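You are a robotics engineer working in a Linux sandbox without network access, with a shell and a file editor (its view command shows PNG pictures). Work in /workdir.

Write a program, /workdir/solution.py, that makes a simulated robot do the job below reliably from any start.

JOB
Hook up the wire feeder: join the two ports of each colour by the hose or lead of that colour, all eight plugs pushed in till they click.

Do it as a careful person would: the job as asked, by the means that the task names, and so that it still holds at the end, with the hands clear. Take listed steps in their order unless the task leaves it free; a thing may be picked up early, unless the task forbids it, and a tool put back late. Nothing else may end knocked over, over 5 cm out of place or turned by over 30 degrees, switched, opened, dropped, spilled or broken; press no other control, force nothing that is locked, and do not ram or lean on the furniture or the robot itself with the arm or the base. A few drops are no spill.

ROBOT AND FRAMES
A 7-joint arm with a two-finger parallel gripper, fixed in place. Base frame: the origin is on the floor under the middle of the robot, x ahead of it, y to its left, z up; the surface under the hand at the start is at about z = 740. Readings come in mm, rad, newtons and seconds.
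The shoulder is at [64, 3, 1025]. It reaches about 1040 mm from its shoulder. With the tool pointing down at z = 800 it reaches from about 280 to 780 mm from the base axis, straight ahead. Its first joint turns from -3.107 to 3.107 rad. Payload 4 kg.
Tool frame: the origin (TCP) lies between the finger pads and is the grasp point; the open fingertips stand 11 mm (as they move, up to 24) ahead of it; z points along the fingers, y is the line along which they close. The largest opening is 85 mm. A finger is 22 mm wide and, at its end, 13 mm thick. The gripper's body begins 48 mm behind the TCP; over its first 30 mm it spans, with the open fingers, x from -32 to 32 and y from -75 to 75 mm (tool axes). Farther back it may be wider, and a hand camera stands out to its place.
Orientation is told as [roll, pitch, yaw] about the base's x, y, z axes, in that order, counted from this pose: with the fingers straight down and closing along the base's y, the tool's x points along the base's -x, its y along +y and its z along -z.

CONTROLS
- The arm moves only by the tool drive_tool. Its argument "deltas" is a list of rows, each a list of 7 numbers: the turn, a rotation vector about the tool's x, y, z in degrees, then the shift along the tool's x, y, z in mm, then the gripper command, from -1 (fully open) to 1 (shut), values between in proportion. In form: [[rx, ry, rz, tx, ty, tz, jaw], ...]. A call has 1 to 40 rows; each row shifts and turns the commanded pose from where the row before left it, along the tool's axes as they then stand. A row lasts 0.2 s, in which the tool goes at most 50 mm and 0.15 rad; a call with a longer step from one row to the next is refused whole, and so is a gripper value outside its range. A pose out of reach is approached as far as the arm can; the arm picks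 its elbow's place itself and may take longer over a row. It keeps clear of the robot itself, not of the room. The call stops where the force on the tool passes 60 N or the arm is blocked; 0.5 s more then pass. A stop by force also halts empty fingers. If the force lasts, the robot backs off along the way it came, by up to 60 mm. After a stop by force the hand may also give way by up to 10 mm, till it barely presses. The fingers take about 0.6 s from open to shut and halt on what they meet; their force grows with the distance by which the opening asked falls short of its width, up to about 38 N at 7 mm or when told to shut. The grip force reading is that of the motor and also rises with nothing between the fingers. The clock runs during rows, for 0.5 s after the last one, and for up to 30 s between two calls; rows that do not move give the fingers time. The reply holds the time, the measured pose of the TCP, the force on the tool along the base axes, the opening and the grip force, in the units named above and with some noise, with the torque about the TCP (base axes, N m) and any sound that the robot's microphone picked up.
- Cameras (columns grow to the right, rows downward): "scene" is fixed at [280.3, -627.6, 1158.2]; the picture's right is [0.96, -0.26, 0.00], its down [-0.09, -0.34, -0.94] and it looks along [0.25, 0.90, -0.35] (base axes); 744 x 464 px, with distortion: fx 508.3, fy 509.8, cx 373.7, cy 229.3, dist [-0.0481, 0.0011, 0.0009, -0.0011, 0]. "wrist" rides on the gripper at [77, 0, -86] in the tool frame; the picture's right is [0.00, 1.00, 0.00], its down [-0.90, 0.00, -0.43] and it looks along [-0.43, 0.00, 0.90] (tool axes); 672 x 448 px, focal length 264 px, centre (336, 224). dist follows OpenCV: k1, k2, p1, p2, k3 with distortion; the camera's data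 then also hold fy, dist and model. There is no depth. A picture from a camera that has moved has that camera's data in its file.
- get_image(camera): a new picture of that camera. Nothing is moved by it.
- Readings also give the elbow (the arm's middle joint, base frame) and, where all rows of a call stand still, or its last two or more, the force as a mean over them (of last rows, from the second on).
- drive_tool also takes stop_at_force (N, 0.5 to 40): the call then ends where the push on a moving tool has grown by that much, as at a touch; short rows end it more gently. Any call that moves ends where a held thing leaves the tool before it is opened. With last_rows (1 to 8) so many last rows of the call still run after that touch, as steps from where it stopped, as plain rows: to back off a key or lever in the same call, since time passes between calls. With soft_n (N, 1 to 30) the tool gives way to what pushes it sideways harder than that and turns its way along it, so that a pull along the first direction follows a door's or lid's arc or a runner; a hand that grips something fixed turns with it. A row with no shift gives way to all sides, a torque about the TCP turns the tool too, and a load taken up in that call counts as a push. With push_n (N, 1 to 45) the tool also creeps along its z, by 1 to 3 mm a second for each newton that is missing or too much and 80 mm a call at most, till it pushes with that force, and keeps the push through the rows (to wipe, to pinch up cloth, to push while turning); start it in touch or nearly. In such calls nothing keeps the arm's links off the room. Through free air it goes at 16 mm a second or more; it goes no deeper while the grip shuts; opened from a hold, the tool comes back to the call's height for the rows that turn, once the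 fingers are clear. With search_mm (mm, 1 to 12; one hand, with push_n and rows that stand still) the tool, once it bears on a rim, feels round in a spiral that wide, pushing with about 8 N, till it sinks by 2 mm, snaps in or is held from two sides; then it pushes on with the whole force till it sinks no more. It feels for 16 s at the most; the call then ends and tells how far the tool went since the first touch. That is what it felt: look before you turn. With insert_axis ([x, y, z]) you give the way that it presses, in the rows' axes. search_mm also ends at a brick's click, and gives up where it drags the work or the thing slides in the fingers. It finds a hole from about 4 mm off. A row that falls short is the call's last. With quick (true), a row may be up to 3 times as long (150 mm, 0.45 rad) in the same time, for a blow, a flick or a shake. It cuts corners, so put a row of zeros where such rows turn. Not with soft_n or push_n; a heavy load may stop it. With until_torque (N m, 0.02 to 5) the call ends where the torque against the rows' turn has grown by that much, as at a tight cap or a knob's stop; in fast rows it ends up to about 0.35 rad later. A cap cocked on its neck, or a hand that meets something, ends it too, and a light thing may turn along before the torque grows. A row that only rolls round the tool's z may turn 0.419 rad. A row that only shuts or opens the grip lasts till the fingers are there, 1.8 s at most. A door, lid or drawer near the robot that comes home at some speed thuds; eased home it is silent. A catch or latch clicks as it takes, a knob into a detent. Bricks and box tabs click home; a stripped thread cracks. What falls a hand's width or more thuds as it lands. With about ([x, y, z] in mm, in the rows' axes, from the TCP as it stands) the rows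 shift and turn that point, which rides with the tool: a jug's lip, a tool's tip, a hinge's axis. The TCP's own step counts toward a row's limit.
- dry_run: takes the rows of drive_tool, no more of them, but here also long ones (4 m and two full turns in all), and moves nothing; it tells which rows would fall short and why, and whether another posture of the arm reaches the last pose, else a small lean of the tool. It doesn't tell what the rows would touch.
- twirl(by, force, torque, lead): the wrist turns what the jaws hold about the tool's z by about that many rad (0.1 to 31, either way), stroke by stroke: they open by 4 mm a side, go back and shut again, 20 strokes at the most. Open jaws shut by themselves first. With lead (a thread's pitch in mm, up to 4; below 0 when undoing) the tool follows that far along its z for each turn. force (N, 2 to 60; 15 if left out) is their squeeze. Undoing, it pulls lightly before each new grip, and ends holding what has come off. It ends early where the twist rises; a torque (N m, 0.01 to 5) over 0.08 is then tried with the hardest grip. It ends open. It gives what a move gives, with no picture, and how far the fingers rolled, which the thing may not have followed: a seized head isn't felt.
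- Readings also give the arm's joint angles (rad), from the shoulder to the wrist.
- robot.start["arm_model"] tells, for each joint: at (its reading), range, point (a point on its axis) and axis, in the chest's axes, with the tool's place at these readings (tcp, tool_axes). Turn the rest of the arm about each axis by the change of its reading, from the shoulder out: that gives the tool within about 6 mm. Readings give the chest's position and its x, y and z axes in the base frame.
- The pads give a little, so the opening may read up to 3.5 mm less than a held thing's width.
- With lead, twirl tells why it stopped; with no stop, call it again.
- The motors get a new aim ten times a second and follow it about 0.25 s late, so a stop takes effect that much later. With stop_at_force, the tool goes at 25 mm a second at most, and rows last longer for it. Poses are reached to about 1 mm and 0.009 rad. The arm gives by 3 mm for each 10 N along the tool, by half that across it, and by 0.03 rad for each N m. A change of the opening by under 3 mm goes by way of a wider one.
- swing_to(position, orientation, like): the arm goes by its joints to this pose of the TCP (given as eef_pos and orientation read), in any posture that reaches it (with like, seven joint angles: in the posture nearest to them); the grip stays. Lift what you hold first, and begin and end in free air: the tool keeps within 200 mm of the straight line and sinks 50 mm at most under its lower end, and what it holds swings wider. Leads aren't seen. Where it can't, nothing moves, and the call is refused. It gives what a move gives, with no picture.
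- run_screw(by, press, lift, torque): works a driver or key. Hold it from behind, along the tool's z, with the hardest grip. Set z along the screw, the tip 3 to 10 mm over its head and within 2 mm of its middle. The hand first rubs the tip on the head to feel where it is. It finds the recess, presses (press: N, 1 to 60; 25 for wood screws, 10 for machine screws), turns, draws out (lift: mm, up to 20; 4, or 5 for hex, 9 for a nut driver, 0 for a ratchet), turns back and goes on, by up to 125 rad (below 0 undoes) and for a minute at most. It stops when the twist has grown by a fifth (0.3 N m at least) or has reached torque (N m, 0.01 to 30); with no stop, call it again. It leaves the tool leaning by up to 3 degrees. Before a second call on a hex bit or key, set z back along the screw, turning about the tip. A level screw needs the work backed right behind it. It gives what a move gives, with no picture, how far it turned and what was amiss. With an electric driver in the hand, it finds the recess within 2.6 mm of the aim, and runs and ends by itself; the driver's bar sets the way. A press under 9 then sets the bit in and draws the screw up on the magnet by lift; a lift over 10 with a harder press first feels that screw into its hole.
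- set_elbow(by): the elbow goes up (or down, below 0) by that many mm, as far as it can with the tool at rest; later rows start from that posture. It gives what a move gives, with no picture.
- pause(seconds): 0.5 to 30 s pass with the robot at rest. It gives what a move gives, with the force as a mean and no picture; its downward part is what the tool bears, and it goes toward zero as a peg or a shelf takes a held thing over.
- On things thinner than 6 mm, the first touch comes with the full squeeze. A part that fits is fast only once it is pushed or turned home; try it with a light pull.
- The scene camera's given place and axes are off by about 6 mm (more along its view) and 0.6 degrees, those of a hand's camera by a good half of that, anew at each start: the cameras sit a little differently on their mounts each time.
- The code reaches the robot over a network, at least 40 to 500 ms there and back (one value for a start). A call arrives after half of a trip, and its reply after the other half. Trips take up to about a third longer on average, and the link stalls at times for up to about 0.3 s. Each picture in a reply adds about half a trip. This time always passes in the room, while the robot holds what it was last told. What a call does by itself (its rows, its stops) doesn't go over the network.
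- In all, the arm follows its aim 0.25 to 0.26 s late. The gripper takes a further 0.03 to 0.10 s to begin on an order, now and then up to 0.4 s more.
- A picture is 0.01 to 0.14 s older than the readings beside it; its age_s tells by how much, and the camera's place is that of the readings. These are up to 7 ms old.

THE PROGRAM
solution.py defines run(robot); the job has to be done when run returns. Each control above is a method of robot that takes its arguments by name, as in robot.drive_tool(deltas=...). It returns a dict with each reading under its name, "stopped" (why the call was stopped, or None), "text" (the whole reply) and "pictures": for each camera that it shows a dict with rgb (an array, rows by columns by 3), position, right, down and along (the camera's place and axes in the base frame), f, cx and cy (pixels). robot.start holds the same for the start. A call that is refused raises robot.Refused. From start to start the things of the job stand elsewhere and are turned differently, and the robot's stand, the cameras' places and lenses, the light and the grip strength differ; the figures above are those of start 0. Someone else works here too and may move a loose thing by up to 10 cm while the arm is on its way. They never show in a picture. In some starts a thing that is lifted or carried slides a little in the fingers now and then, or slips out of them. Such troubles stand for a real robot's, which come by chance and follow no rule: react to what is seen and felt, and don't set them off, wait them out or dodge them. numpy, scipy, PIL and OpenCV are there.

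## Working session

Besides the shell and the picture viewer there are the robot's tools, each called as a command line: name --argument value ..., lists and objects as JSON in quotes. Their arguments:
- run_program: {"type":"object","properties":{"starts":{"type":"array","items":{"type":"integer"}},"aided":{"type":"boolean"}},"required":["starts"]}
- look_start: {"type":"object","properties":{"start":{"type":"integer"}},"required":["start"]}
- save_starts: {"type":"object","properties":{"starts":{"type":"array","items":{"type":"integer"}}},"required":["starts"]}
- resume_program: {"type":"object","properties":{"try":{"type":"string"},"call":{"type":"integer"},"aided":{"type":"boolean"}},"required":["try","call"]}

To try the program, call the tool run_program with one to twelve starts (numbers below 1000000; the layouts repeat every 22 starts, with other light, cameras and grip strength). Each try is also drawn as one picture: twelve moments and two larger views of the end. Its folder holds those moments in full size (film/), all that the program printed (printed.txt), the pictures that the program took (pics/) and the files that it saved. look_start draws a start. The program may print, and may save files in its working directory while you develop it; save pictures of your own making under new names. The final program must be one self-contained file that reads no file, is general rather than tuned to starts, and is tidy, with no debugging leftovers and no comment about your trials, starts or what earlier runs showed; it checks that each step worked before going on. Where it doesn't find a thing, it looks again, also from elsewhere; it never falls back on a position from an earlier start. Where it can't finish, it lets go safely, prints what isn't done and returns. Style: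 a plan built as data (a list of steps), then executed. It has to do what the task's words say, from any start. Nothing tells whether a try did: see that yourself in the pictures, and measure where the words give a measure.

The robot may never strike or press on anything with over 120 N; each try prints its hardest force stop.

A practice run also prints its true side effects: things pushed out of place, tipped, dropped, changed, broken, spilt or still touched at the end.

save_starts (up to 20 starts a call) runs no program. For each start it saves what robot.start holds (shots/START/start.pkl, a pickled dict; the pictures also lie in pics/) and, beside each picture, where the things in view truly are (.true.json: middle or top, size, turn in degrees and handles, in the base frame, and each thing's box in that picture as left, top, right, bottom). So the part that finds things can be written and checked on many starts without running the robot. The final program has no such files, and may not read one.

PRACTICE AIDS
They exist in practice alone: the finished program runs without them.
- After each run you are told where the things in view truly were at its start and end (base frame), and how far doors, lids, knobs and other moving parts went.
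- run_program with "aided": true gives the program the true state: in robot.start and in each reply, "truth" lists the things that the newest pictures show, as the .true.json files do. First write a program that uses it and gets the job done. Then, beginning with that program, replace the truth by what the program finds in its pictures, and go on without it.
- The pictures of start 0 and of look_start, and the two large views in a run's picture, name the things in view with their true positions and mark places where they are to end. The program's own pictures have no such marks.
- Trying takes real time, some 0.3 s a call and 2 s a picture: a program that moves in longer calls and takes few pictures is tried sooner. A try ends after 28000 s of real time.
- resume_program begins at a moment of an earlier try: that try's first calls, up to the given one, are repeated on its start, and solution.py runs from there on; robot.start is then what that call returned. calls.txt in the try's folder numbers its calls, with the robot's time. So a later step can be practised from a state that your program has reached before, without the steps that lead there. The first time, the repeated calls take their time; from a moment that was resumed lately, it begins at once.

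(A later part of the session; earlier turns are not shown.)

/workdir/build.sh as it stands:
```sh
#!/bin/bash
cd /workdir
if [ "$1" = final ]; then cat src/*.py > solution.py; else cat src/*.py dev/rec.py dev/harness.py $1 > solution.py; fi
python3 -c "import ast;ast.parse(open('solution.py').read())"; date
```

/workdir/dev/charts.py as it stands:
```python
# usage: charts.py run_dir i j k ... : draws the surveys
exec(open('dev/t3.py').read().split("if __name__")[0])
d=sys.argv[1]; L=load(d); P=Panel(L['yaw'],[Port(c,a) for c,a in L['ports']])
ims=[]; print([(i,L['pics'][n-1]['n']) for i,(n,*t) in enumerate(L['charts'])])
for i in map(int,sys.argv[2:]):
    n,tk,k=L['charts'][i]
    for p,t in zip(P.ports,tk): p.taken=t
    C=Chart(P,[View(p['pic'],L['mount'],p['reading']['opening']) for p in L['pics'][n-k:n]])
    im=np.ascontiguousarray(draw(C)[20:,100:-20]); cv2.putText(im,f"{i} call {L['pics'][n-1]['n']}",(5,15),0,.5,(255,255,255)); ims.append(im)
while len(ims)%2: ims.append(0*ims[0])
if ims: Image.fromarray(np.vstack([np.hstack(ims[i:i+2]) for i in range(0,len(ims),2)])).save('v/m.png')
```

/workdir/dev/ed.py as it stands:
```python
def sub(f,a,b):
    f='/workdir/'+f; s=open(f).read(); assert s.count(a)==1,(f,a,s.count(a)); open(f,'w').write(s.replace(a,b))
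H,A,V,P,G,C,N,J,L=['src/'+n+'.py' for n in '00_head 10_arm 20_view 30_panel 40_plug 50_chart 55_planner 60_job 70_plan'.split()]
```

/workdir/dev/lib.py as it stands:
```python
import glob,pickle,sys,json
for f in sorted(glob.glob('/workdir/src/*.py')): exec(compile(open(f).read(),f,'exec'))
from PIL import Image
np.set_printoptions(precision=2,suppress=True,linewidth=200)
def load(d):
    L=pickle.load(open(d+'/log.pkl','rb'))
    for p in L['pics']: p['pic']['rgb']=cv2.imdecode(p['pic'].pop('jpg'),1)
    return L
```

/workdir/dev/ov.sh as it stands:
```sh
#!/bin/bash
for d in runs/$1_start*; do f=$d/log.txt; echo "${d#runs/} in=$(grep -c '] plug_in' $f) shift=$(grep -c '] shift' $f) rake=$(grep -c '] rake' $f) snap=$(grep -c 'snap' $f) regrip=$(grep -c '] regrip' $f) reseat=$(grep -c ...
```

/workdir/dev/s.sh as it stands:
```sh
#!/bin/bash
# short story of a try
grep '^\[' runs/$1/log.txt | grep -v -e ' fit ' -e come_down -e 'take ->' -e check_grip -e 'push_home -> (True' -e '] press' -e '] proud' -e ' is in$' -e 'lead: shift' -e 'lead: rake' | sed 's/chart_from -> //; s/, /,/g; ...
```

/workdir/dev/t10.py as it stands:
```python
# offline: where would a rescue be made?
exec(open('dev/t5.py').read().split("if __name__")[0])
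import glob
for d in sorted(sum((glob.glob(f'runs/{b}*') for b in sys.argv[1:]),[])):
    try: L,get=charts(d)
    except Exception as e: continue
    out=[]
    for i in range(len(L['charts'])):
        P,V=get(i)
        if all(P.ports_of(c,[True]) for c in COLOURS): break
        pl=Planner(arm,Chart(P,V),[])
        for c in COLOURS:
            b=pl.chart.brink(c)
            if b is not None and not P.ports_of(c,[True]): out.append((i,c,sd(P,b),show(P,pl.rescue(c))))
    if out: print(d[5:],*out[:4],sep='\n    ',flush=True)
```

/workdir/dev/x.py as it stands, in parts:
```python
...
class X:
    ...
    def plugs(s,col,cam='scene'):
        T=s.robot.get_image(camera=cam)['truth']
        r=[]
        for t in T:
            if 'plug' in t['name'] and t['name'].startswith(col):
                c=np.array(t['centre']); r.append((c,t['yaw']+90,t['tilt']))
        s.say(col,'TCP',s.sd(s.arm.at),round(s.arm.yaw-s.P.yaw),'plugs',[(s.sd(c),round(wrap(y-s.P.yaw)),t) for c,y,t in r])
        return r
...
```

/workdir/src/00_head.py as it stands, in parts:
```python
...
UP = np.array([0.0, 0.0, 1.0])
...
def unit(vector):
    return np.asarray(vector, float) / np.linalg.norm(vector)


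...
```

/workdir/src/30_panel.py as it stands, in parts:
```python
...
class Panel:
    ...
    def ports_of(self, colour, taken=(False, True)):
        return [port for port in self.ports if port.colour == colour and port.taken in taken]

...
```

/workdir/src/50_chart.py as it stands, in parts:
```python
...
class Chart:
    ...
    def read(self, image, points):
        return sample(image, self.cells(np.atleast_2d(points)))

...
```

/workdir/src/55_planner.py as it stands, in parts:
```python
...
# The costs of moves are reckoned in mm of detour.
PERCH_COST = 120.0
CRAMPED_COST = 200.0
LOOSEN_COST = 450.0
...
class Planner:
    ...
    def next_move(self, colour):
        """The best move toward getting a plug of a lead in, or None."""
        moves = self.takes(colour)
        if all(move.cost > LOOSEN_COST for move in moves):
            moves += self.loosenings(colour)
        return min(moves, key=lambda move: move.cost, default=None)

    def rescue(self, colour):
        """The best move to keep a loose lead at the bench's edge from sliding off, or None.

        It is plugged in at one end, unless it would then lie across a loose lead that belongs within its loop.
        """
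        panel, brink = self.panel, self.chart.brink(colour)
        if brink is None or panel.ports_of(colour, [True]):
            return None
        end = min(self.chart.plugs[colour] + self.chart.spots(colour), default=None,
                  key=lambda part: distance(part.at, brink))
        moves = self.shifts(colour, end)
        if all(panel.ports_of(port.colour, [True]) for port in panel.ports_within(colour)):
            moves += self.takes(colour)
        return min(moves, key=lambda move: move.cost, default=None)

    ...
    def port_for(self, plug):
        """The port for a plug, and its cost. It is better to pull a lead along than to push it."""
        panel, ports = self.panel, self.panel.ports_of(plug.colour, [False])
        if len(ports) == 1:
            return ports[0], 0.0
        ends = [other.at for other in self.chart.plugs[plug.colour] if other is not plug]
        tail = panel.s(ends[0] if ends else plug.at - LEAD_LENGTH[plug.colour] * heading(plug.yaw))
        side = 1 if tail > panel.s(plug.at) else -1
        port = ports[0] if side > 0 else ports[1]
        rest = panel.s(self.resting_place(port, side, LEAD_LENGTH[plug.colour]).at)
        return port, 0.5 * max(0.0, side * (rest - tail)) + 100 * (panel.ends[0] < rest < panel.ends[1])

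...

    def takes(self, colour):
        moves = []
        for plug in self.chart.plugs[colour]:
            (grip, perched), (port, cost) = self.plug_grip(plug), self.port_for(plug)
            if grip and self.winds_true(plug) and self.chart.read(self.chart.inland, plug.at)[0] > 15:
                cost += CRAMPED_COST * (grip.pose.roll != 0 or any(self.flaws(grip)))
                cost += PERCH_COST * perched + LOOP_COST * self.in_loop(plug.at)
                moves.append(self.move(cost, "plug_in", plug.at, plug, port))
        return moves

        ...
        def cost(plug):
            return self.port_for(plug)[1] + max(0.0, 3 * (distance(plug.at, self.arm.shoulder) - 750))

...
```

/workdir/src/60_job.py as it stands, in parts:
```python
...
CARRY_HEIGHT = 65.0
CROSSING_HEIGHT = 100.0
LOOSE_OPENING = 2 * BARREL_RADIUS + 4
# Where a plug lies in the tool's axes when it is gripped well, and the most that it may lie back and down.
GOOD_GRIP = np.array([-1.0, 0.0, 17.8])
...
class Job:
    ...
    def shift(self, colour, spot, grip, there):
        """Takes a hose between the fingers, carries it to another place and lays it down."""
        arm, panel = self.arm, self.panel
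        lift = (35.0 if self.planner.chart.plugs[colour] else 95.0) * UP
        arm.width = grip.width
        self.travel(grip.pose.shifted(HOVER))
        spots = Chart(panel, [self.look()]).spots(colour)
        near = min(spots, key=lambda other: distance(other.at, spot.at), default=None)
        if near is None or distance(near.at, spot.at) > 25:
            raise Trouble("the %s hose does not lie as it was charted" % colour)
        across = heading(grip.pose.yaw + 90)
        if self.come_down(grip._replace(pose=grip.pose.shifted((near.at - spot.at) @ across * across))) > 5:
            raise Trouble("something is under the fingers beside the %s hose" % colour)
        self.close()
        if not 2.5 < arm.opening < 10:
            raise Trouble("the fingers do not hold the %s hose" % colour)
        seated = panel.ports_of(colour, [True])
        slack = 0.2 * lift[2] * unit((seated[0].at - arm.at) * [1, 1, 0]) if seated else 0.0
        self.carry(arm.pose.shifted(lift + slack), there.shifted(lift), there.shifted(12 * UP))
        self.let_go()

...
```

View /workdir/v/m.png

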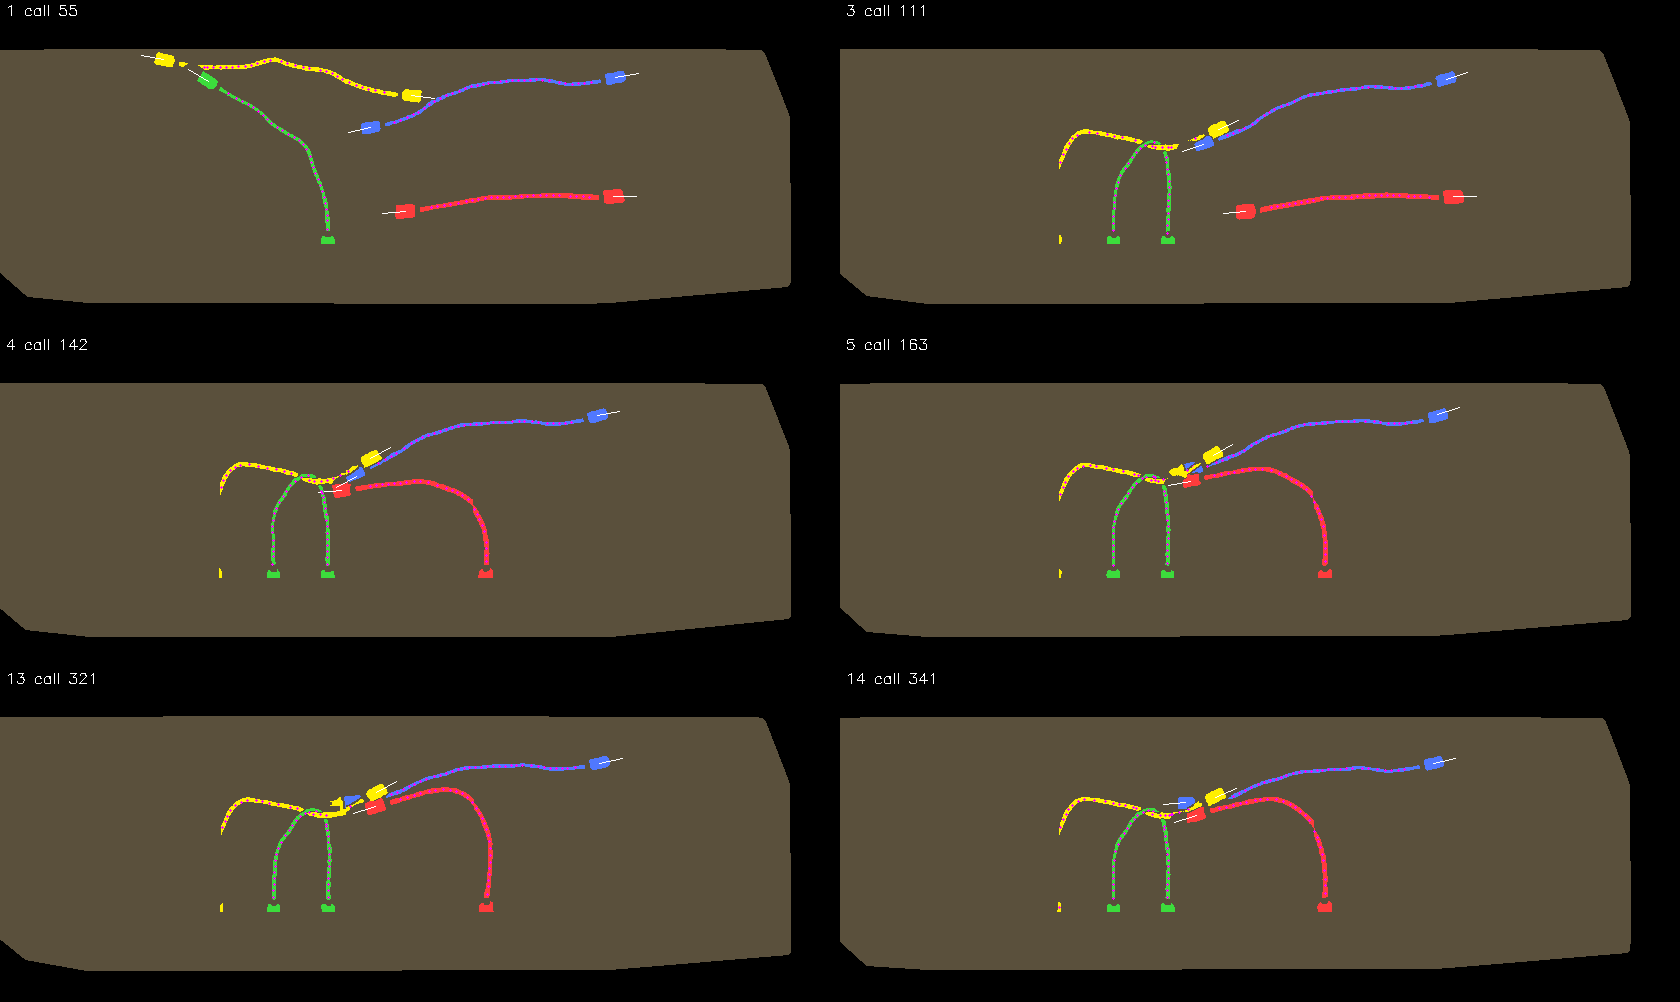

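```bash
cd /workdir && cat > /tmp/e.py <<'EOF'
exec(open('dev/ed.py').read())
sub(J,'''        """Takes a hose between the fingers, carries it to another place and lays it down."""
        arm, panel = self.arm, self.panel
        lift = (35.0 if self.planner.chart.plugs[colour] else 95.0) * UP
''','''        """Takes a hose between the fingers, carries it to another place and lays it down.

        A plug that is out of sight may hang over the bench's edge: then it is lifted as high as a seated plug lets it.
        """
        arm, panel = self.arm, self.panel
        tethers = [(port.at - spot.at) * [1, 1, 0] for port in panel.ports_of(colour, [True])]
        highest = np.interp(min(map(np.linalg.norm, tethers), default=np.inf), (170, 245), SHIFT_HEIGHTS)
        lift = (SHIFT_HEIGHTS[0] if self.planner.chart.plugs[colour] else highest) * UP
''')
sub(J,'''        seated = panel.ports_of(colour, [True])
        slack = 0.2 * lift[2] * unit((seated[0].at - arm.at) * [1, 1, 0]) if seated else 0.0
''','''        slack = 0.2 * lift[2] * sum(map(unit, tethers))
''')
sub(J,'''CROSSING_HEIGHT = 100.0
''','''CROSSING_HEIGHT = 100.0
SHIFT_HEIGHTS = (35.0, 95.0)
''')
sub(N,'''        moves = self.takes(colour)
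        if all''','''        moves = self.takes(self.chart.plugs[colour])
        if all''')
sub(N,'''            moves += self.takes(colour)
''','''            moves += self.takes(plug for plug in self.chart.plugs[colour] if self.port_for(plug)[1] < INWARD_COST)
''')
sub(N,'''    def takes(self, colour):
        moves = []
        for plug in self.chart.plugs[colour]:
''','''    def takes(self, plugs):
        """Moves that take one of these plugs to a port."""
        moves = []
        for plug in plugs:
''')
sub(N,'''+ 100 * (panel.ends[0] < rest < panel.ends[1])''','''+ INWARD_COST * (panel.ends[0] < rest < panel.ends[1])''')
sub(N,'''PERCH_COST = 120.0
''','''INWARD_COST = 100.0
PERCH_COST = 120.0
''')
sub(N,'''        """The port for a plug, and its cost. It is better to pull a lead along than to push it."""
''','''        """The port for a plug, and its cost. A lead is better pulled than pushed, and left lying to the outside."""
''')
sub(N,'''        It is plugged in at one end, unless it would then lie across a loose lead that belongs within its loop.
''','''        It is drawn in by its hose, or plugged in at one end if it will then lie out of the others' way.
''')
EOF
python3 /tmp/e.py && ./build.sh && python3 dev/t10.py 025_start104 025_start90; python3 dev/t5.py 025_start71:7 025_start71:8 025_start77:8 025_start93:8
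```

```text
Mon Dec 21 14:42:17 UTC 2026
025_start104
    (1, 'yellow', (-331, 290), (120, 'plug_in', (47, 227), (12.0, 28.0, 0.0, True, (36, 238))))
025_start90
    (3, 'yellow', (-52, 293), (514, 'shift', (-96, 271), (109, 12.0, 22.0, (-83, 205), 100)))
025_start71:7 [0, 1, 1, 1, 0, 1, 1, 0] [0, 1, 1, 1, 0, 1, 1, 0]
   blue (100, 'plug_in', (320, 182), (12.0, 28.0, 0.0, False, False)) 0.1
   yellow (563, 'shift', (-43, 215), (1, 12.0, 22.0, (-109, 196), 55)) 0.5
025_start71:8 [0, 1, 1, 1, 0, 1, 1, 0] [0, 1, 1, 1, 0, 1, 1, 0]
   blue (101, 'plug_in', (320, 182), (12.0, 28.0, 0.0, False, False)) 0.2
   yellow (555, 'shift', (-34, 211), (-2, 12.0, 22.0, (-106, 193), 54)) 0.8
025_start77:8 [0, 1, 1, 1, 0, 1, 1, 0] [0, 1, 1, 1, 0, 1, 1, 0]
   blue (100, 'plug_in', (319, 224), (12.0, 28.0, 0.0, False, False)) 0.2
   yellow (518, 'shift', (-47, 217), (0, 5.0, 22.0, (-109, 195), 56)) 0.8
025_start93:8 [0, 1, 1, 1, 0, 1, 1, 0] [0, 1, 1, 1, 0, 1, 1, 0]
   blue (100, 'plug_in', (298, 180), (12.0, 28.0, 0.0, False, False)) 0.2
   yellow (524, 'shift', (-47, 212), (3, 12.0, 22.0, (-107, 194), 55)) 0.8
```

run_program --starts '[115,121,126,112,94,98,105,107,109,100,101,137]'

```text
start 115: the program ran to its end; ended at 806 s after 333 calls; force stops 0; side effects: none; picture: runs/026_start115/film.png
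truly, at the start (base frame, mm): red water hose middle [579.0, 393.0, 744.0]; red hose plug middle [597.0, 554.0, 749.0], turned -5.0 degrees; red hose plug middle [571.0, 230.0, 749.0], turned 175.0 degrees; blue water hose middle [424.0, 337.0, 744.0]; blue hose plug middle [478.0, 522.0, 749.0], turned -11.0 degrees; blue hose plug middle [402.0, 145.0, 749.0], turned 169.0 degrees; green gas hose middle [600.0, -13.0, 744.0]; green hose plug middle [583.0, 148.0, 749.0], turned 8.0 degrees; green hose plug middle [625.0, -174.0, 749.0], turned -172.0 degrees; yellow control lead middle [449.0, 35.0, 744.0]; yellow plug middle [514.0, 217.0, 749.0], turned -15.0 degrees; yellow plug middle [416.0, -156.0, 749.0], turned 165.0 degrees
truly, at the end (base frame, mm): red water hose middle [547.0, 325.0, 771.0]; red hose plug middle [638.0, 365.0, 780.0], turned -90.0 degrees; red hose plug middle [638.0, 286.0, 780.0], turned -90.0 degrees; blue water hose middle [541.0, 327.0, 767.0]; blue hose plug middle [638.0, 425.0, 780.0], turned -90.0 degrees; blue hose plug middle [637.0, 229.0, 780.0], turned -91.0 degrees; green gas hose middle [547.0, 78.0, 767.0]; green hose plug middle [637.0, 113.0, 780.0], turned -90.0 degrees; green hose plug middle [637.0, 40.0, 780.0], turned -90.0 degrees; yellow control lead middle [542.0, 65.0, 770.0]; yellow plug middle [637.0, 170.0, 780.0], turned -88.0 degrees; yellow plug middle [637.0, -40.0, 780.0], turned -90.0 degrees
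[333] All eight plugs are in.

start 121: the program ran to its end; ended at 1110 s after 571 calls; force stops 0; side effects: none; picture: runs/026_start121/film.png
truly, at the start (base frame, mm): red water hose middle [641.0, 456.0, 744.0]; red hose plug middle [688.0, 612.0, 749.0], turned -15.0 degrees; red hose plug middle [603.0, 298.0, 749.0], turned 165.0 degrees; blue water hose middle [432.0, 348.0, 744.0]; blue hose plug middle [498.0, 529.0, 749.0], turned -15.0 degrees; blue hose plug middle [396.0, 158.0, 749.0], turned 165.0 degrees; green gas hose middle [602.0, 3.0, 744.0]; green hose plug middle [581.0, 164.0, 749.0], turned 9.0 degrees; green hose plug middle [632.0, -157.0, 749.0], turned -171.0 degrees; yellow control lead middle [467.0, 78.0, 744.0]; yellow plug middle [464.0, 271.0, 749.0], turned 6.0 degrees; yellow plug middle [502.0, -112.0, 749.0], turned -174.0 degrees
truly, at the end (base frame, mm): red water hose middle [547.0, 325.0, 773.0]; red hose plug middle [637.0, 365.0, 780.0], turned -90.0 degrees; red hose plug middle [637.0, 287.0, 780.0], turned -90.0 degrees; blue water hose middle [558.0, 296.0, 771.0]; blue hose plug middle [637.0, 424.0, 780.0], turned -88.0 degrees; blue hose plug middle [637.0, 228.0, 780.0], turned -87.0 degrees; green gas hose middle [546.0, 79.0, 770.0]; green hose plug middle [637.0, 113.0, 780.0], turned -91.0 degrees; green hose plug middle [637.0, 40.0, 780.0], turned -90.0 degrees; yellow control lead middle [564.0, 99.0, 780.0]; yellow plug middle [637.0, 172.0, 779.0], turned -92.0 degrees; yellow plug middle [637.0, -39.0, 780.0], turned -93.0 degrees
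[571] All eight plugs are in.

start 126: the program ran to its end; ended at 709 s after 323 calls; force stops 0; side effects: none; picture: runs/026_start126/film.png
truly, at the start (base frame, mm): red water hose middle [347.0, 406.0, 744.0]; red hose plug middle [227.0, 516.0, 749.0], turned 49.0 degrees; red hose plug middle [473.0, 303.0, 749.0], turned -131.0 degrees; blue water hose middle [251.0, 271.0, 744.0]; blue hose plug middle [100.0, 391.0, 749.0], turned 57.0 degrees; blue hose plug middle [421.0, 179.0, 749.0], turned -124.0 degrees; green gas hose middle [643.0, 120.0, 744.0]; green hose plug middle [522.0, 230.0, 749.0], turned 49.0 degrees; green hose plug middle [768.0, 18.0, 749.0], turned -131.0 degrees; yellow control lead middle [446.0, 40.0, 744.0]; yellow plug middle [334.0, 197.0, 749.0], turned 40.0 degrees; yellow plug middle [583.0, -97.0, 749.0], turned -140.0 degrees
truly, at the end (base frame, mm): red water hose middle [369.0, 334.0, 771.0]; red hose plug middle [405.0, 426.0, 780.0], turned -45.0 degrees; red hose plug middle [460.0, 371.0, 780.0], turned -45.0 degrees; blue water hose middle [364.0, 330.0, 767.0]; blue hose plug middle [362.0, 468.0, 780.0], turned -45.0 degrees; blue hose plug middle [501.0, 330.0, 780.0], turned -45.0 degrees; green gas hose middle [543.0, 159.0, 768.0]; green hose plug middle [583.0, 248.0, 780.0], turned -45.0 degrees; green hose plug middle [635.0, 196.0, 780.0], turned -45.0 degrees; yellow control lead middle [548.0, 148.0, 771.0]; yellow plug middle [542.0, 289.0, 780.0], turned -45.0 degrees; yellow plug middle [691.0, 140.0, 780.0], turned -46.0 degrees
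[323] All eight plugs are in.

start 112: the program ran to its end; ended at 724 s after 349 calls; force stops 0; side effects: none; picture: runs/026_start112/film.png
truly, at the start (base frame, mm): red water hose middle [593.0, 437.0, 744.0]; red hose plug middle [575.0, 599.0, 749.0], turned 8.0 degrees; red hose plug middle [620.0, 277.0, 749.0], turned -172.0 degrees; blue water hose middle [502.0, 466.0, 744.0]; blue hose plug middle [488.0, 659.0, 749.0], turned 9.0 degrees; blue hose plug middle [547.0, 278.0, 749.0], turned -171.0 degrees; green gas hose middle [628.0, -33.0, 744.0]; green hose plug middle [625.0, 129.0, 749.0], turned 3.0 degrees; green hose plug middle [639.0, -195.0, 749.0], turned -178.0 degrees; yellow control lead middle [430.0, -35.0, 744.0]; yellow plug middle [461.0, 155.0, 749.0], turned -5.0 degrees; yellow plug middle [430.0, -229.0, 749.0], turned 175.0 degrees
truly, at the end (base frame, mm): red water hose middle [547.0, 327.0, 769.0]; red hose plug middle [637.0, 365.0, 780.0], turned -90.0 degrees; red hose plug middle [637.0, 287.0, 779.0], turned -89.0 degrees; blue water hose middle [541.0, 327.0, 766.0]; blue hose plug middle [637.0, 425.0, 780.0], turned -90.0 degrees; blue hose plug middle [637.0, 229.0, 780.0], turned -90.0 degrees; green gas hose middle [547.0, 78.0, 768.0]; green hose plug middle [637.0, 113.0, 780.0], turned -90.0 degrees; green hose plug middle [637.0, 40.0, 780.0], turned -89.0 degrees; yellow control lead middle [542.0, 66.0, 771.0]; yellow plug middle [637.0, 171.0, 780.0], turned -89.0 degrees; yellow plug middle [637.0, -40.0, 780.0], turned -90.0 degrees
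[349] All eight plugs are in.

start 94: the program ran to its end; ended at 584 s after 291 calls; force stops 0; side effects: none; picture: runs/026_start94/film.png
truly, at the start (base frame, mm): red water hose middle [362.0, 264.0, 744.0]; red hose plug middle [299.0, 414.0, 749.0], turned 24.0 degrees; red hose plug middle [433.0, 118.0, 749.0], turned -156.0 degrees; blue water hose middle [212.0, 324.0, 744.0]; blue hose plug middle [89.0, 473.0, 749.0], turned 45.0 degrees; blue hose plug middle [359.0, 198.0, 749.0], turned -136.0 degrees; green gas hose middle [709.0, 124.0, 744.0]; green hose plug middle [578.0, 221.0, 749.0], turned 55.0 degrees; green hose plug middle [844.0, 35.0, 749.0], turned -125.0 degrees; yellow control lead middle [614.0, 172.0, 746.0]; yellow plug middle [451.0, 278.0, 749.0], turned 62.0 degrees; yellow plug middle [792.0, 99.0, 749.0], turned -118.0 degrees
truly, at the end (base frame, mm): red water hose middle [368.0, 334.0, 770.0]; red hose plug middle [405.0, 426.0, 780.0], turned -45.0 degrees; red hose plug middle [460.0, 371.0, 780.0], turned -45.0 degrees; blue water hose middle [363.0, 331.0, 766.0]; blue hose plug middle [362.0, 469.0, 780.0], turned -45.0 degrees; blue hose plug middle [501.0, 330.0, 780.0], turned -46.0 degrees; green gas hose middle [543.0, 160.0, 770.0]; green hose plug middle [583.0, 248.0, 780.0], turned -45.0 degrees; green hose plug middle [635.0, 196.0, 780.0], turned -45.0 degrees; yellow control lead middle [549.0, 149.0, 771.0]; yellow plug middle [542.0, 289.0, 780.0], turned 135.0 degrees; yellow plug middle [691.0, 140.0, 780.0], turned 135.0 degrees
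[291] All eight plugs are in.

start 98: the program ran to its end; ended at 662 s after 312 calls; force stops 0; side effects: none; picture: runs/026_start98/film.png
truly, at the start (base frame, mm): red water hose middle [349.0, 394.0, 744.0]; red hose plug middle [245.0, 519.0, 749.0], turned 41.0 degrees; red hose plug middle [460.0, 276.0, 749.0], turned -139.0 degrees; blue water hose middle [284.0, 297.0, 744.0]; blue hose plug middle [165.0, 449.0, 749.0], turned 43.0 degrees; blue hose plug middle [426.0, 167.0, 749.0], turned -137.0 degrees; green gas hose middle [652.0, 115.0, 744.0]; green hose plug middle [539.0, 232.0, 749.0], turned 45.0 degrees; green hose plug middle [770.0, 3.0, 749.0], turned -135.0 degrees; yellow control lead middle [518.0, 46.0, 744.0]; yellow plug middle [367.0, 167.0, 749.0], turned 56.0 degrees; yellow plug middle [686.0, -49.0, 749.0], turned -124.0 degrees
truly, at the end (base frame, mm): red water hose middle [370.0, 333.0, 771.0]; red hose plug middle [405.0, 426.0, 780.0], turned -45.0 degrees; red hose plug middle [460.0, 371.0, 780.0], turned -45.0 degrees; blue water hose middle [362.0, 332.0, 766.0]; blue hose plug middle [362.0, 468.0, 780.0], turned -45.0 degrees; blue hose plug middle [500.0, 330.0, 780.0], turned -46.0 degrees; green gas hose middle [543.0, 160.0, 768.0]; green hose plug middle [583.0, 248.0, 780.0], turned -45.0 degrees; green hose plug middle [635.0, 196.0, 780.0], turned -45.0 degrees; yellow control lead middle [549.0, 147.0, 771.0]; yellow plug middle [542.0, 289.0, 780.0], turned -44.0 degrees; yellow plug middle [691.0, 140.0, 780.0], turned -45.0 degrees
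[312] All eight plugs are in.

start 105: the program ran to its end; ended at 659 s after 332 calls; force stops 0; side effects: none; picture: runs/026_start105/film.png
truly, at the start (base frame, mm): red water hose middle [342.0, 478.0, 744.0]; red hose plug middle [237.0, 602.0, 749.0], turned 42.0 degrees; red hose plug middle [453.0, 359.0, 749.0], turned -138.0 degrees; blue water hose middle [286.0, 417.0, 744.0]; blue hose plug middle [180.0, 578.0, 749.0], turned 38.0 degrees; blue hose plug middle [418.0, 275.0, 749.0], turned -142.0 degrees; green gas hose middle [511.0, 127.0, 744.0]; green hose plug middle [378.0, 219.0, 749.0], turned 57.0 degrees; green hose plug middle [650.0, 42.0, 749.0], turned -123.0 degrees; yellow control lead middle [673.0, 64.0, 744.0]; yellow plug middle [517.0, 178.0, 749.0], turned 59.0 degrees; yellow plug middle [846.0, -22.0, 749.0], turned -121.0 degrees
truly, at the end (base frame, mm): red water hose middle [369.0, 334.0, 772.0]; red hose plug middle [405.0, 426.0, 780.0], turned -45.0 degrees; red hose plug middle [460.0, 371.0, 780.0], turned -45.0 degrees; blue water hose middle [364.0, 331.0, 766.0]; blue hose plug middle [362.0, 468.0, 780.0], turned -45.0 degrees; blue hose plug middle [501.0, 330.0, 780.0], turned -45.0 degrees; green gas hose middle [543.0, 160.0, 768.0]; green hose plug middle [583.0, 248.0, 780.0], turned -45.0 degrees; green hose plug middle [635.0, 196.0, 780.0], turned -45.0 degrees; yellow control lead middle [550.0, 147.0, 771.0]; yellow plug middle [542.0, 289.0, 780.0], turned -44.0 degrees; yellow plug middle [691.0, 140.0, 780.0], turned -45.0 degrees
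[332] All eight plugs are in.

start 107: the program ran to its end; ended at 1503 s after 736 calls; force stops 1, the hardest at 66 N; side effects: none; picture: runs/026_start107/film.png
truly, at the start (base frame, mm): red water hose middle [334.0, 397.0, 744.0]; red hose plug middle [219.0, 513.0, 749.0], turned 46.0 degrees; red hose plug middle [455.0, 289.0, 749.0], turned -134.0 degrees; blue water hose middle [395.0, 101.0, 744.0]; blue hose plug middle [289.0, 264.0, 749.0], turned 42.0 degrees; blue hose plug middle [512.0, -55.0, 749.0], turned -150.0 degrees; green gas hose middle [451.0, 126.0, 744.0]; green hose plug middle [357.0, 257.0, 749.0], turned 35.0 degrees; green hose plug middle [561.0, 6.0, 749.0], turned -138.0 degrees; yellow control lead middle [633.0, 75.0, 744.0]; yellow plug middle [504.0, 219.0, 749.0], turned 46.0 degrees; yellow plug middle [783.0, -46.0, 749.0], turned -134.0 degrees
truly, at the end (base frame, mm): red water hose middle [369.0, 333.0, 771.0]; red hose plug middle [405.0, 426.0, 780.0], turned -45.0 degrees; red hose plug middle [460.0, 370.0, 780.0], turned -44.0 degrees; blue water hose middle [414.0, 324.0, 782.0]; blue hose plug middle [363.0, 467.0, 780.0], turned -40.0 degrees; blue hose plug middle [501.0, 329.0, 780.0], turned -43.0 degrees; green gas hose middle [489.0, 193.0, 770.0]; green hose plug middle [582.0, 249.0, 780.0], turned -48.0 degrees; green hose plug middle [407.0, 99.0, 749.0], turned 116.0 degrees; yellow control lead middle [541.0, 176.0, 771.0]; yellow plug middle [541.0, 289.0, 780.0], turned -47.0 degrees; yellow plug middle [690.0, 140.0, 780.0], turned -47.0 degrees
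[736] Not done: a green port has no plug.

start 109: the program ran to its end; ended at 920 s after 420 calls; force stops 0; side effects: none; picture: runs/026_start109/film.png
truly, at the start (base frame, mm): red water hose middle [358.0, 461.0, 744.0]; red hose plug middle [278.0, 602.0, 749.0], turned 31.0 degrees; red hose plug middle [446.0, 324.0, 749.0], turned -149.0 degrees; blue water hose middle [273.0, 317.0, 744.0]; blue hose plug middle [146.0, 462.0, 749.0], turned 46.0 degrees; blue hose plug middle [423.0, 195.0, 749.0], turned -134.0 degrees; green gas hose middle [633.0, 147.0, 744.0]; green hose plug middle [506.0, 249.0, 749.0], turned 53.0 degrees; green hose plug middle [765.0, 52.0, 749.0], turned -127.0 degrees; yellow control lead middle [566.0, 2.0, 744.0]; yellow plug middle [411.0, 118.0, 749.0], turned 58.0 degrees; yellow plug middle [737.0, -87.0, 749.0], turned -122.0 degrees
truly, at the end (base frame, mm): red water hose middle [367.0, 336.0, 771.0]; red hose plug middle [404.0, 426.0, 780.0], turned -47.0 degrees; red hose plug middle [460.0, 371.0, 780.0], turned -45.0 degrees; blue water hose middle [363.0, 331.0, 766.0]; blue hose plug middle [362.0, 468.0, 780.0], turned -45.0 degrees; blue hose plug middle [500.0, 330.0, 780.0], turned -46.0 degrees; green gas hose middle [543.0, 160.0, 767.0]; green hose plug middle [583.0, 248.0, 780.0], turned -46.0 degrees; green hose plug middle [635.0, 196.0, 780.0], turned -45.0 degrees; yellow control lead middle [550.0, 147.0, 769.0]; yellow plug middle [542.0, 289.0, 780.0], turned -44.0 degrees; yellow plug middle [691.0, 140.0, 780.0], turned -45.0 degrees
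[420] All eight plugs are in.

start 100: the program ran to its end; ended at 902 s after 396 calls; force stops 0; side effects: none; picture: runs/026_start100/film.png
truly, at the start (base frame, mm): red water hose middle [584.0, 327.0, 744.0]; red hose plug middle [564.0, 488.0, 749.0], turned 9.0 degrees; red hose plug middle [614.0, 167.0, 749.0], turned -171.0 degrees; blue water hose middle [637.0, 523.0, 744.0]; blue hose plug middle [684.0, 711.0, 749.0], turned -9.0 degrees; blue hose plug middle [622.0, 331.0, 749.0], turned 171.0 degrees; green gas hose middle [453.0, 92.0, 744.0]; green hose plug middle [488.0, 251.0, 749.0], turned -11.0 degrees; green hose plug middle [426.0, -68.0, 749.0], turned 169.0 degrees; yellow control lead middle [538.0, -92.0, 744.0]; yellow plug middle [539.0, 101.0, 749.0], turned 5.0 degrees; yellow plug middle [570.0, -283.0, 749.0], turned -175.0 degrees
truly, at the end (base frame, mm): red water hose middle [549.0, 314.0, 774.0]; red hose plug middle [637.0, 365.0, 780.0], turned -92.0 degrees; red hose plug middle [638.0, 287.0, 780.0], turned -89.0 degrees; blue water hose middle [540.0, 327.0, 768.0]; blue hose plug middle [637.0, 425.0, 780.0], turned -90.0 degrees; blue hose plug middle [637.0, 229.0, 780.0], turned -91.0 degrees; green gas hose middle [546.0, 79.0, 771.0]; green hose plug middle [637.0, 113.0, 780.0], turned -91.0 degrees; green hose plug middle [637.0, 40.0, 780.0], turned -90.0 degrees; yellow control lead middle [543.0, 66.0, 766.0]; yellow plug middle [637.0, 171.0, 780.0], turned -90.0 degrees; yellow plug middle [637.0, -40.0, 780.0], turned -92.0 degrees
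[396] All eight plugs are in.

start 101: the program ran to its end; ended at 691 s after 322 calls; force stops 0; side effects: none; picture: runs/026_start101/film.png
truly, at the start (base frame, mm): red water hose middle [581.0, 456.0, 744.0]; red hose plug middle [568.0, 618.0, 749.0], turned 6.0 degrees; red hose plug middle [603.0, 295.0, 749.0], turned -174.0 degrees; blue water hose middle [488.0, 470.0, 744.0]; blue hose plug middle [503.0, 663.0, 749.0], turned 0.0 degrees; blue hose plug middle [506.0, 278.0, 749.0], turned -180.0 degrees; green gas hose middle [563.0, 3.0, 744.0]; green hose plug middle [570.0, 166.0, 749.0], turned -1.0 degrees; green hose plug middle [565.0, -159.0, 749.0], turned 179.0 degrees; yellow control lead middle [493.0, -67.0, 744.0]; yellow plug middle [452.0, 121.0, 749.0], turned 17.0 degrees; yellow plug middle [564.0, -247.0, 749.0], turned -163.0 degrees
truly, at the end (base frame, mm): red water hose middle [547.0, 325.0, 770.0]; red hose plug middle [637.0, 365.0, 780.0], turned -90.0 degrees; red hose plug middle [637.0, 287.0, 779.0], turned -90.0 degrees; blue water hose middle [541.0, 326.0, 766.0]; blue hose plug middle [637.0, 425.0, 780.0], turned -90.0 degrees; blue hose plug middle [637.0, 229.0, 780.0], turned -90.0 degrees; green gas hose middle [547.0, 80.0, 767.0]; green hose plug middle [637.0, 113.0, 780.0], turned -91.0 degrees; green hose plug middle [637.0, 40.0, 780.0], turned -90.0 degrees; yellow control lead middle [542.0, 65.0, 770.0]; yellow plug middle [637.0, 170.0, 780.0], turned -89.0 degrees; yellow plug middle [637.0, -40.0, 780.0], turned -90.0 degrees
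[322] All eight plugs are in.

start 137: the program ran to its end; ended at 807 s after 384 calls; force stops 0; side effects: none; picture: runs/026_start137/film.png
truly, at the start (base frame, mm): red water hose middle [579.0, 393.0, 744.0]; red hose plug middle [597.0, 554.0, 749.0], turned -5.0 degrees; red hose plug middle [571.0, 230.0, 749.0], turned 175.0 degrees; blue water hose middle [424.0, 337.0, 744.0]; blue hose plug middle [478.0, 522.0, 749.0], turned -11.0 degrees; blue hose plug middle [402.0, 145.0, 749.0], turned 169.0 degrees; green gas hose middle [600.0, -13.0, 744.0]; green hose plug middle [583.0, 148.0, 749.0], turned 8.0 degrees; green hose plug middle [625.0, -174.0, 749.0], turned -172.0 degrees; yellow control lead middle [449.0, 35.0, 744.0]; yellow plug middle [514.0, 217.0, 749.0], turned -15.0 degrees; yellow plug middle [416.0, -156.0, 749.0], turned 165.0 degrees
truly, at the end (base frame, mm): red water hose middle [547.0, 324.0, 770.0]; red hose plug middle [638.0, 365.0, 780.0], turned -90.0 degrees; red hose plug middle [637.0, 286.0, 780.0], turned -89.0 degrees; blue water hose middle [541.0, 327.0, 767.0]; blue hose plug middle [638.0, 425.0, 780.0], turned -90.0 degrees; blue hose plug middle [637.0, 229.0, 780.0], turned -91.0 degrees; green gas hose middle [547.0, 78.0, 766.0]; green hose plug middle [638.0, 113.0, 780.0], turned -90.0 degrees; green hose plug middle [637.0, 39.0, 780.0], turned -89.0 degrees; yellow control lead middle [542.0, 65.0, 770.0]; yellow plug middle [637.0, 170.0, 780.0], turned -89.0 degrees; yellow plug middle [637.0, -40.0, 780.0], turned -90.0 degrees
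[384] All eight plugs are in.
```

```bash
cd /workdir && dev/ov.sh 026 7; dev/s.sh 026_start107 200 | grep -v -e measure -e hold | cut -c1-150 | head -48
```

```text
026_start100 in=8 shift=6 rake=1 snap=8 regrip=1 reseat=0 thud=0 proud=-0.3 -0.3 0.0 -0.6 0.1 0.0 0.6 -0.2 
      [204 472s] >> connect: the hand or the lead has snagged
026_start101 in=9 shift=3 rake=0 snap=8 regrip=0 reseat=0 thud=0 proud=0.0 0.3 -0.1 -1.1 0.1 0.9 0.1 -0.0 
      [254 547s] >> connect: something is under the fingers beside the blue plug
026_start105 in=9 shift=3 rake=0 snap=8 regrip=0 reseat=0 thud=0 proud=-0.1 -0.0 -0.0 -0.5 0.3 -0.2 0.6 0.4 
      [262 529s] >> connect: the blue plug does not lie as it was charted
026_start107 in=7 shift=21 rake=0 snap=7 regrip=0 reseat=4 thud=0 proud=0.5 0.1 -0.0 -0.1 1.2 0.4 -0.0 0.7 
      [55 120s] >> RESCUE blue plug_in 88 (-250, 290, 748.8)
      [170 379s] >> connect: the hand or the lead has snagged
      [192 418s] >> connect: the hand or the lead has snagged
      [213 460s] >> connect: the hand or the lead has snagged
      [236 500s] >> connect: the hand or the lead has snagged
      [256 535s] >> connect: the lead has slipped out of the fingers
      [282 574s] >> connect: something is under the fingers beside the green hose
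026_start109 in=8 shift=7 rake=0 snap=8 regrip=1 reseat=0 thud=0 proud=0.4 0.0 -0.2 -0.5 -0.5 -0.5 0.3 -0.1 
      [131 291s] >> connect: the hand or the lead has snagged
026_start112 in=9 shift=4 rake=0 snap=8 regrip=0 reseat=0 thud=0 proud=0.4 0.2 0.0 -0.4 -0.1 0.9 0.1 0.0 
      [209 437s] >> connect: something is under the fingers beside the blue plug
026_start115 in=8 shift=4 rake=0 snap=8 regrip=2 reseat=0 thud=0 proud=-0.0 0.1 0.2 -0.1 -0.0 -0.2 0.6 0.7 
026_start121 in=8 shift=14 rake=0 snap=8 regrip=0 reseat=1 thud=0 proud=-0.4 -0.3 0.2 0.7 0.4 0.1 0.1 0.3 
      [262 528s] >> connect: the hand or the lead has snagged
      [307 612s] >> connect: the hand or the lead has snagged
      [326 641s] >> connect: something is under the fingers beside the yellow hose
      [346 680s] >> connect: the hand or the lead has snagged
      [369 722s] >> connect: the hand or the lead has snagged
      [412 796s] >> connect: the lead has slipped out of the fingers
026_start126 in=8 shift=2 rake=0 snap=8 regrip=0 reseat=4 thud=0 proud=0.7 0.8 1.6 1.2 1.1 0.8 1.0 0.7 
026_start137 in=9 shift=4 rake=0 snap=8 regrip=1 reseat=0 thud=0 proud=-0.1 0.1 0.1 0.0 0.0 0.1 0.9 0.3 
      [66 138s] >> connect: the fingers do not hold the green plug by its barrel
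      [234 488s] >> connect: the hand or the lead has snagged
026_start94 in=8 shift=1 rake=0 snap=8 regrip=2 reseat=0 thud=0 proud=0.5 0.0 0.5 0.6 0.3 0.3 0.7 0.4 
026_start98 in=8 shift=2 rake=0 snap=8 regrip=2 reseat=0 thud=0 proud=0.7 0.4 -0.1 -0.0 0.0 -0.3 0.1 -0.0 
[28 68s] r[(353,84,90),(41,77,-84)] g[(-234,200,-90),(75,168,78)] b[(-244,279,-108),(126,210,84)] y[(-430,80,-84),(-57,90,90)]
[28 68s] plug_in ('red',(41,77,748),'->',(88,0,779))
[55 120s] r[] g[(75,169,78),(-235,201,-90)] b[(-244,278,-108),(127,212,84)] y[(-429,81,-84),(-58,90,90)]
[55 120s] >> RESCUE blue plug_in 88 (-250,290,748)
[55 120s] plug_in ('blue',(-244,278,748),'->',(30,0,779))
[82 185s] r[] g[(75,169,78),(-235,200,-90)] b[(148,218,72)] y[(-429,81,-84),(-57,91,90)]
[82 185s] shift ('red',(154,261,765),151,22.0,'->',(246,165,765),90)
[105 237s] r[(304,182,96)] g[(75,168,78),(-234,202,-96)] b[(148,221,78)] y[(-429,81,-84),(-57,90,90)]
[105 237s] plug_in ('red',(304,182,748),'->',(166,0,779))
[132 295s] g[(76,169,78),(-234,198,-90)] b[(147,221,78)] y[(-430,81,-84),(-57,91,90)]
[132 295s] plug_in ('green',(76,169,748),'->',(-86,0,779))
[161 357s] g[] b[] y[(-430,82,-84),(-57,90,90)]
[161 357s] shift ('green',(-87,117,765),4,20.0,'->',(-107,119,765),30)
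[170 379s] >> connect: the hand or the lead has snagged
[182 395s] g[] b[] y[(-430,82,-84),(-55,91,90)]
[182 395s] shift ('green',(-79,122,765),-2,22.0,'->',(-106,124,765),28)
[192 418s] >> connect: the hand or the lead has snagged
[204 436s] g[] b[] y[(-430,82,-84),(-54,91,90)]
[204 436s] shift ('green',(-72,134,765),-11,22.0,'->',(-117,133,765),37)
[213 460s] >> connect: the hand or the lead has snagged
[225 477s] g[] b[] y[(-430,82,-90),(-58,91,90)]
[225 477s] shift ('green',(-66,129,765),-6,22.0,'->',(-114,129,765),35)
[236 500s] >> connect: the hand or the lead has snagged
[248 517s] g[] b[] y[(-430,80,-84),(-58,91,90)]
[248 517s] shift ('green',(-63,144,765),-5,20.0,'->',(-123,141,765),41)
[256 535s] >> connect: the lead has slipped out of the fingers
[275 562s] g[] b[] y[(-430,81,-84),(-55,90,90)]
[275 562s] shift ('green',(-94,164,765),23,20.0,'->',(-138,154,765),49)
[282 574s] >> connect: something is under the fingers beside the green hose
[292 588s] g[] b[] y[(-429,81,-84),(-57,91,90)]
[292 588s] plug_in ('yellow',(-429,81,748),'->',(-239,0,779))
[319 645s] g[] b[] y[]
[319 645s] shift ('yellow',(-151,225,765),142,22.0,'->',(-130,197,765),107)
[340 691s] g[] b[] y[(-13,250,114)]
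[340 691s] plug_in ('yellow',(-13,250,748),'->',(-28,0,779))
[366 746s] g[] b[]
[366 746s] shift ('blue',(-110,256,765),-3,20.0,'->',(220,145,765),-90)
[388 802s] g[(71,245,156)] b[(252,143,90)]
[388 802s] plug_in ('blue',(252,143,748),'->',(226,0,779))
[415 852s] reseat ('green',np.float64(3))
[422 869s] reseat ('blue',np.float64(1))
[429 885s] >> inspect: a plug stood proud of its port
[446 906s] g[(77,241,156)]
[446 906s] shift ('green',(57,200,765),-25,22.0,'->',(-268,165,765),90)
[459 946s] >> connect: the hand or the lead has snagged
[471 963s] g[(75,238,138)]
[471 963s] shift ('green',(33,180,765),-25,22.0,'->',(-241,165,765),90)
[482 995s] >> connect: the hand or the lead has snagged
```

```bash
cd /workdir && python3 dev/charts.py runs/026_start107 0 1 2 4 5 12 14 16; grep -n 'passed 60\|stopped in row.*force on the tool pa\|6[0-9] N' runs/026_start107/log.txt | cut -c1-260 | head
```

```text
[(0, 28), (1, 55), (2, 82), (3, 105), (4, 132), (5, 161), (6, 182), (7, 204), (8, 225), (9, 248), (10, 275), (11, 292), (12, 319), (13, 340), (14, 366), (15, 388), (16, 446), (17, 471), (18, 494), (19, 515), (20, 540), (21, 562), (22, 600), (23, 621), (24, 644), (25, 667), (26, 687), (27, 707)]
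359:   267 552.9 drive 3  p[525.2, 181.8, 858.3] o[3.0, -9.4, 74.2] F[5.5, 8.4, -25.4] w2.5 q6=-1.007 q7=0.386 stopped in row 3: the force on the tool passed its limit at 66 N (the readings are from after the stop); the commanded pose is now the measured one
```

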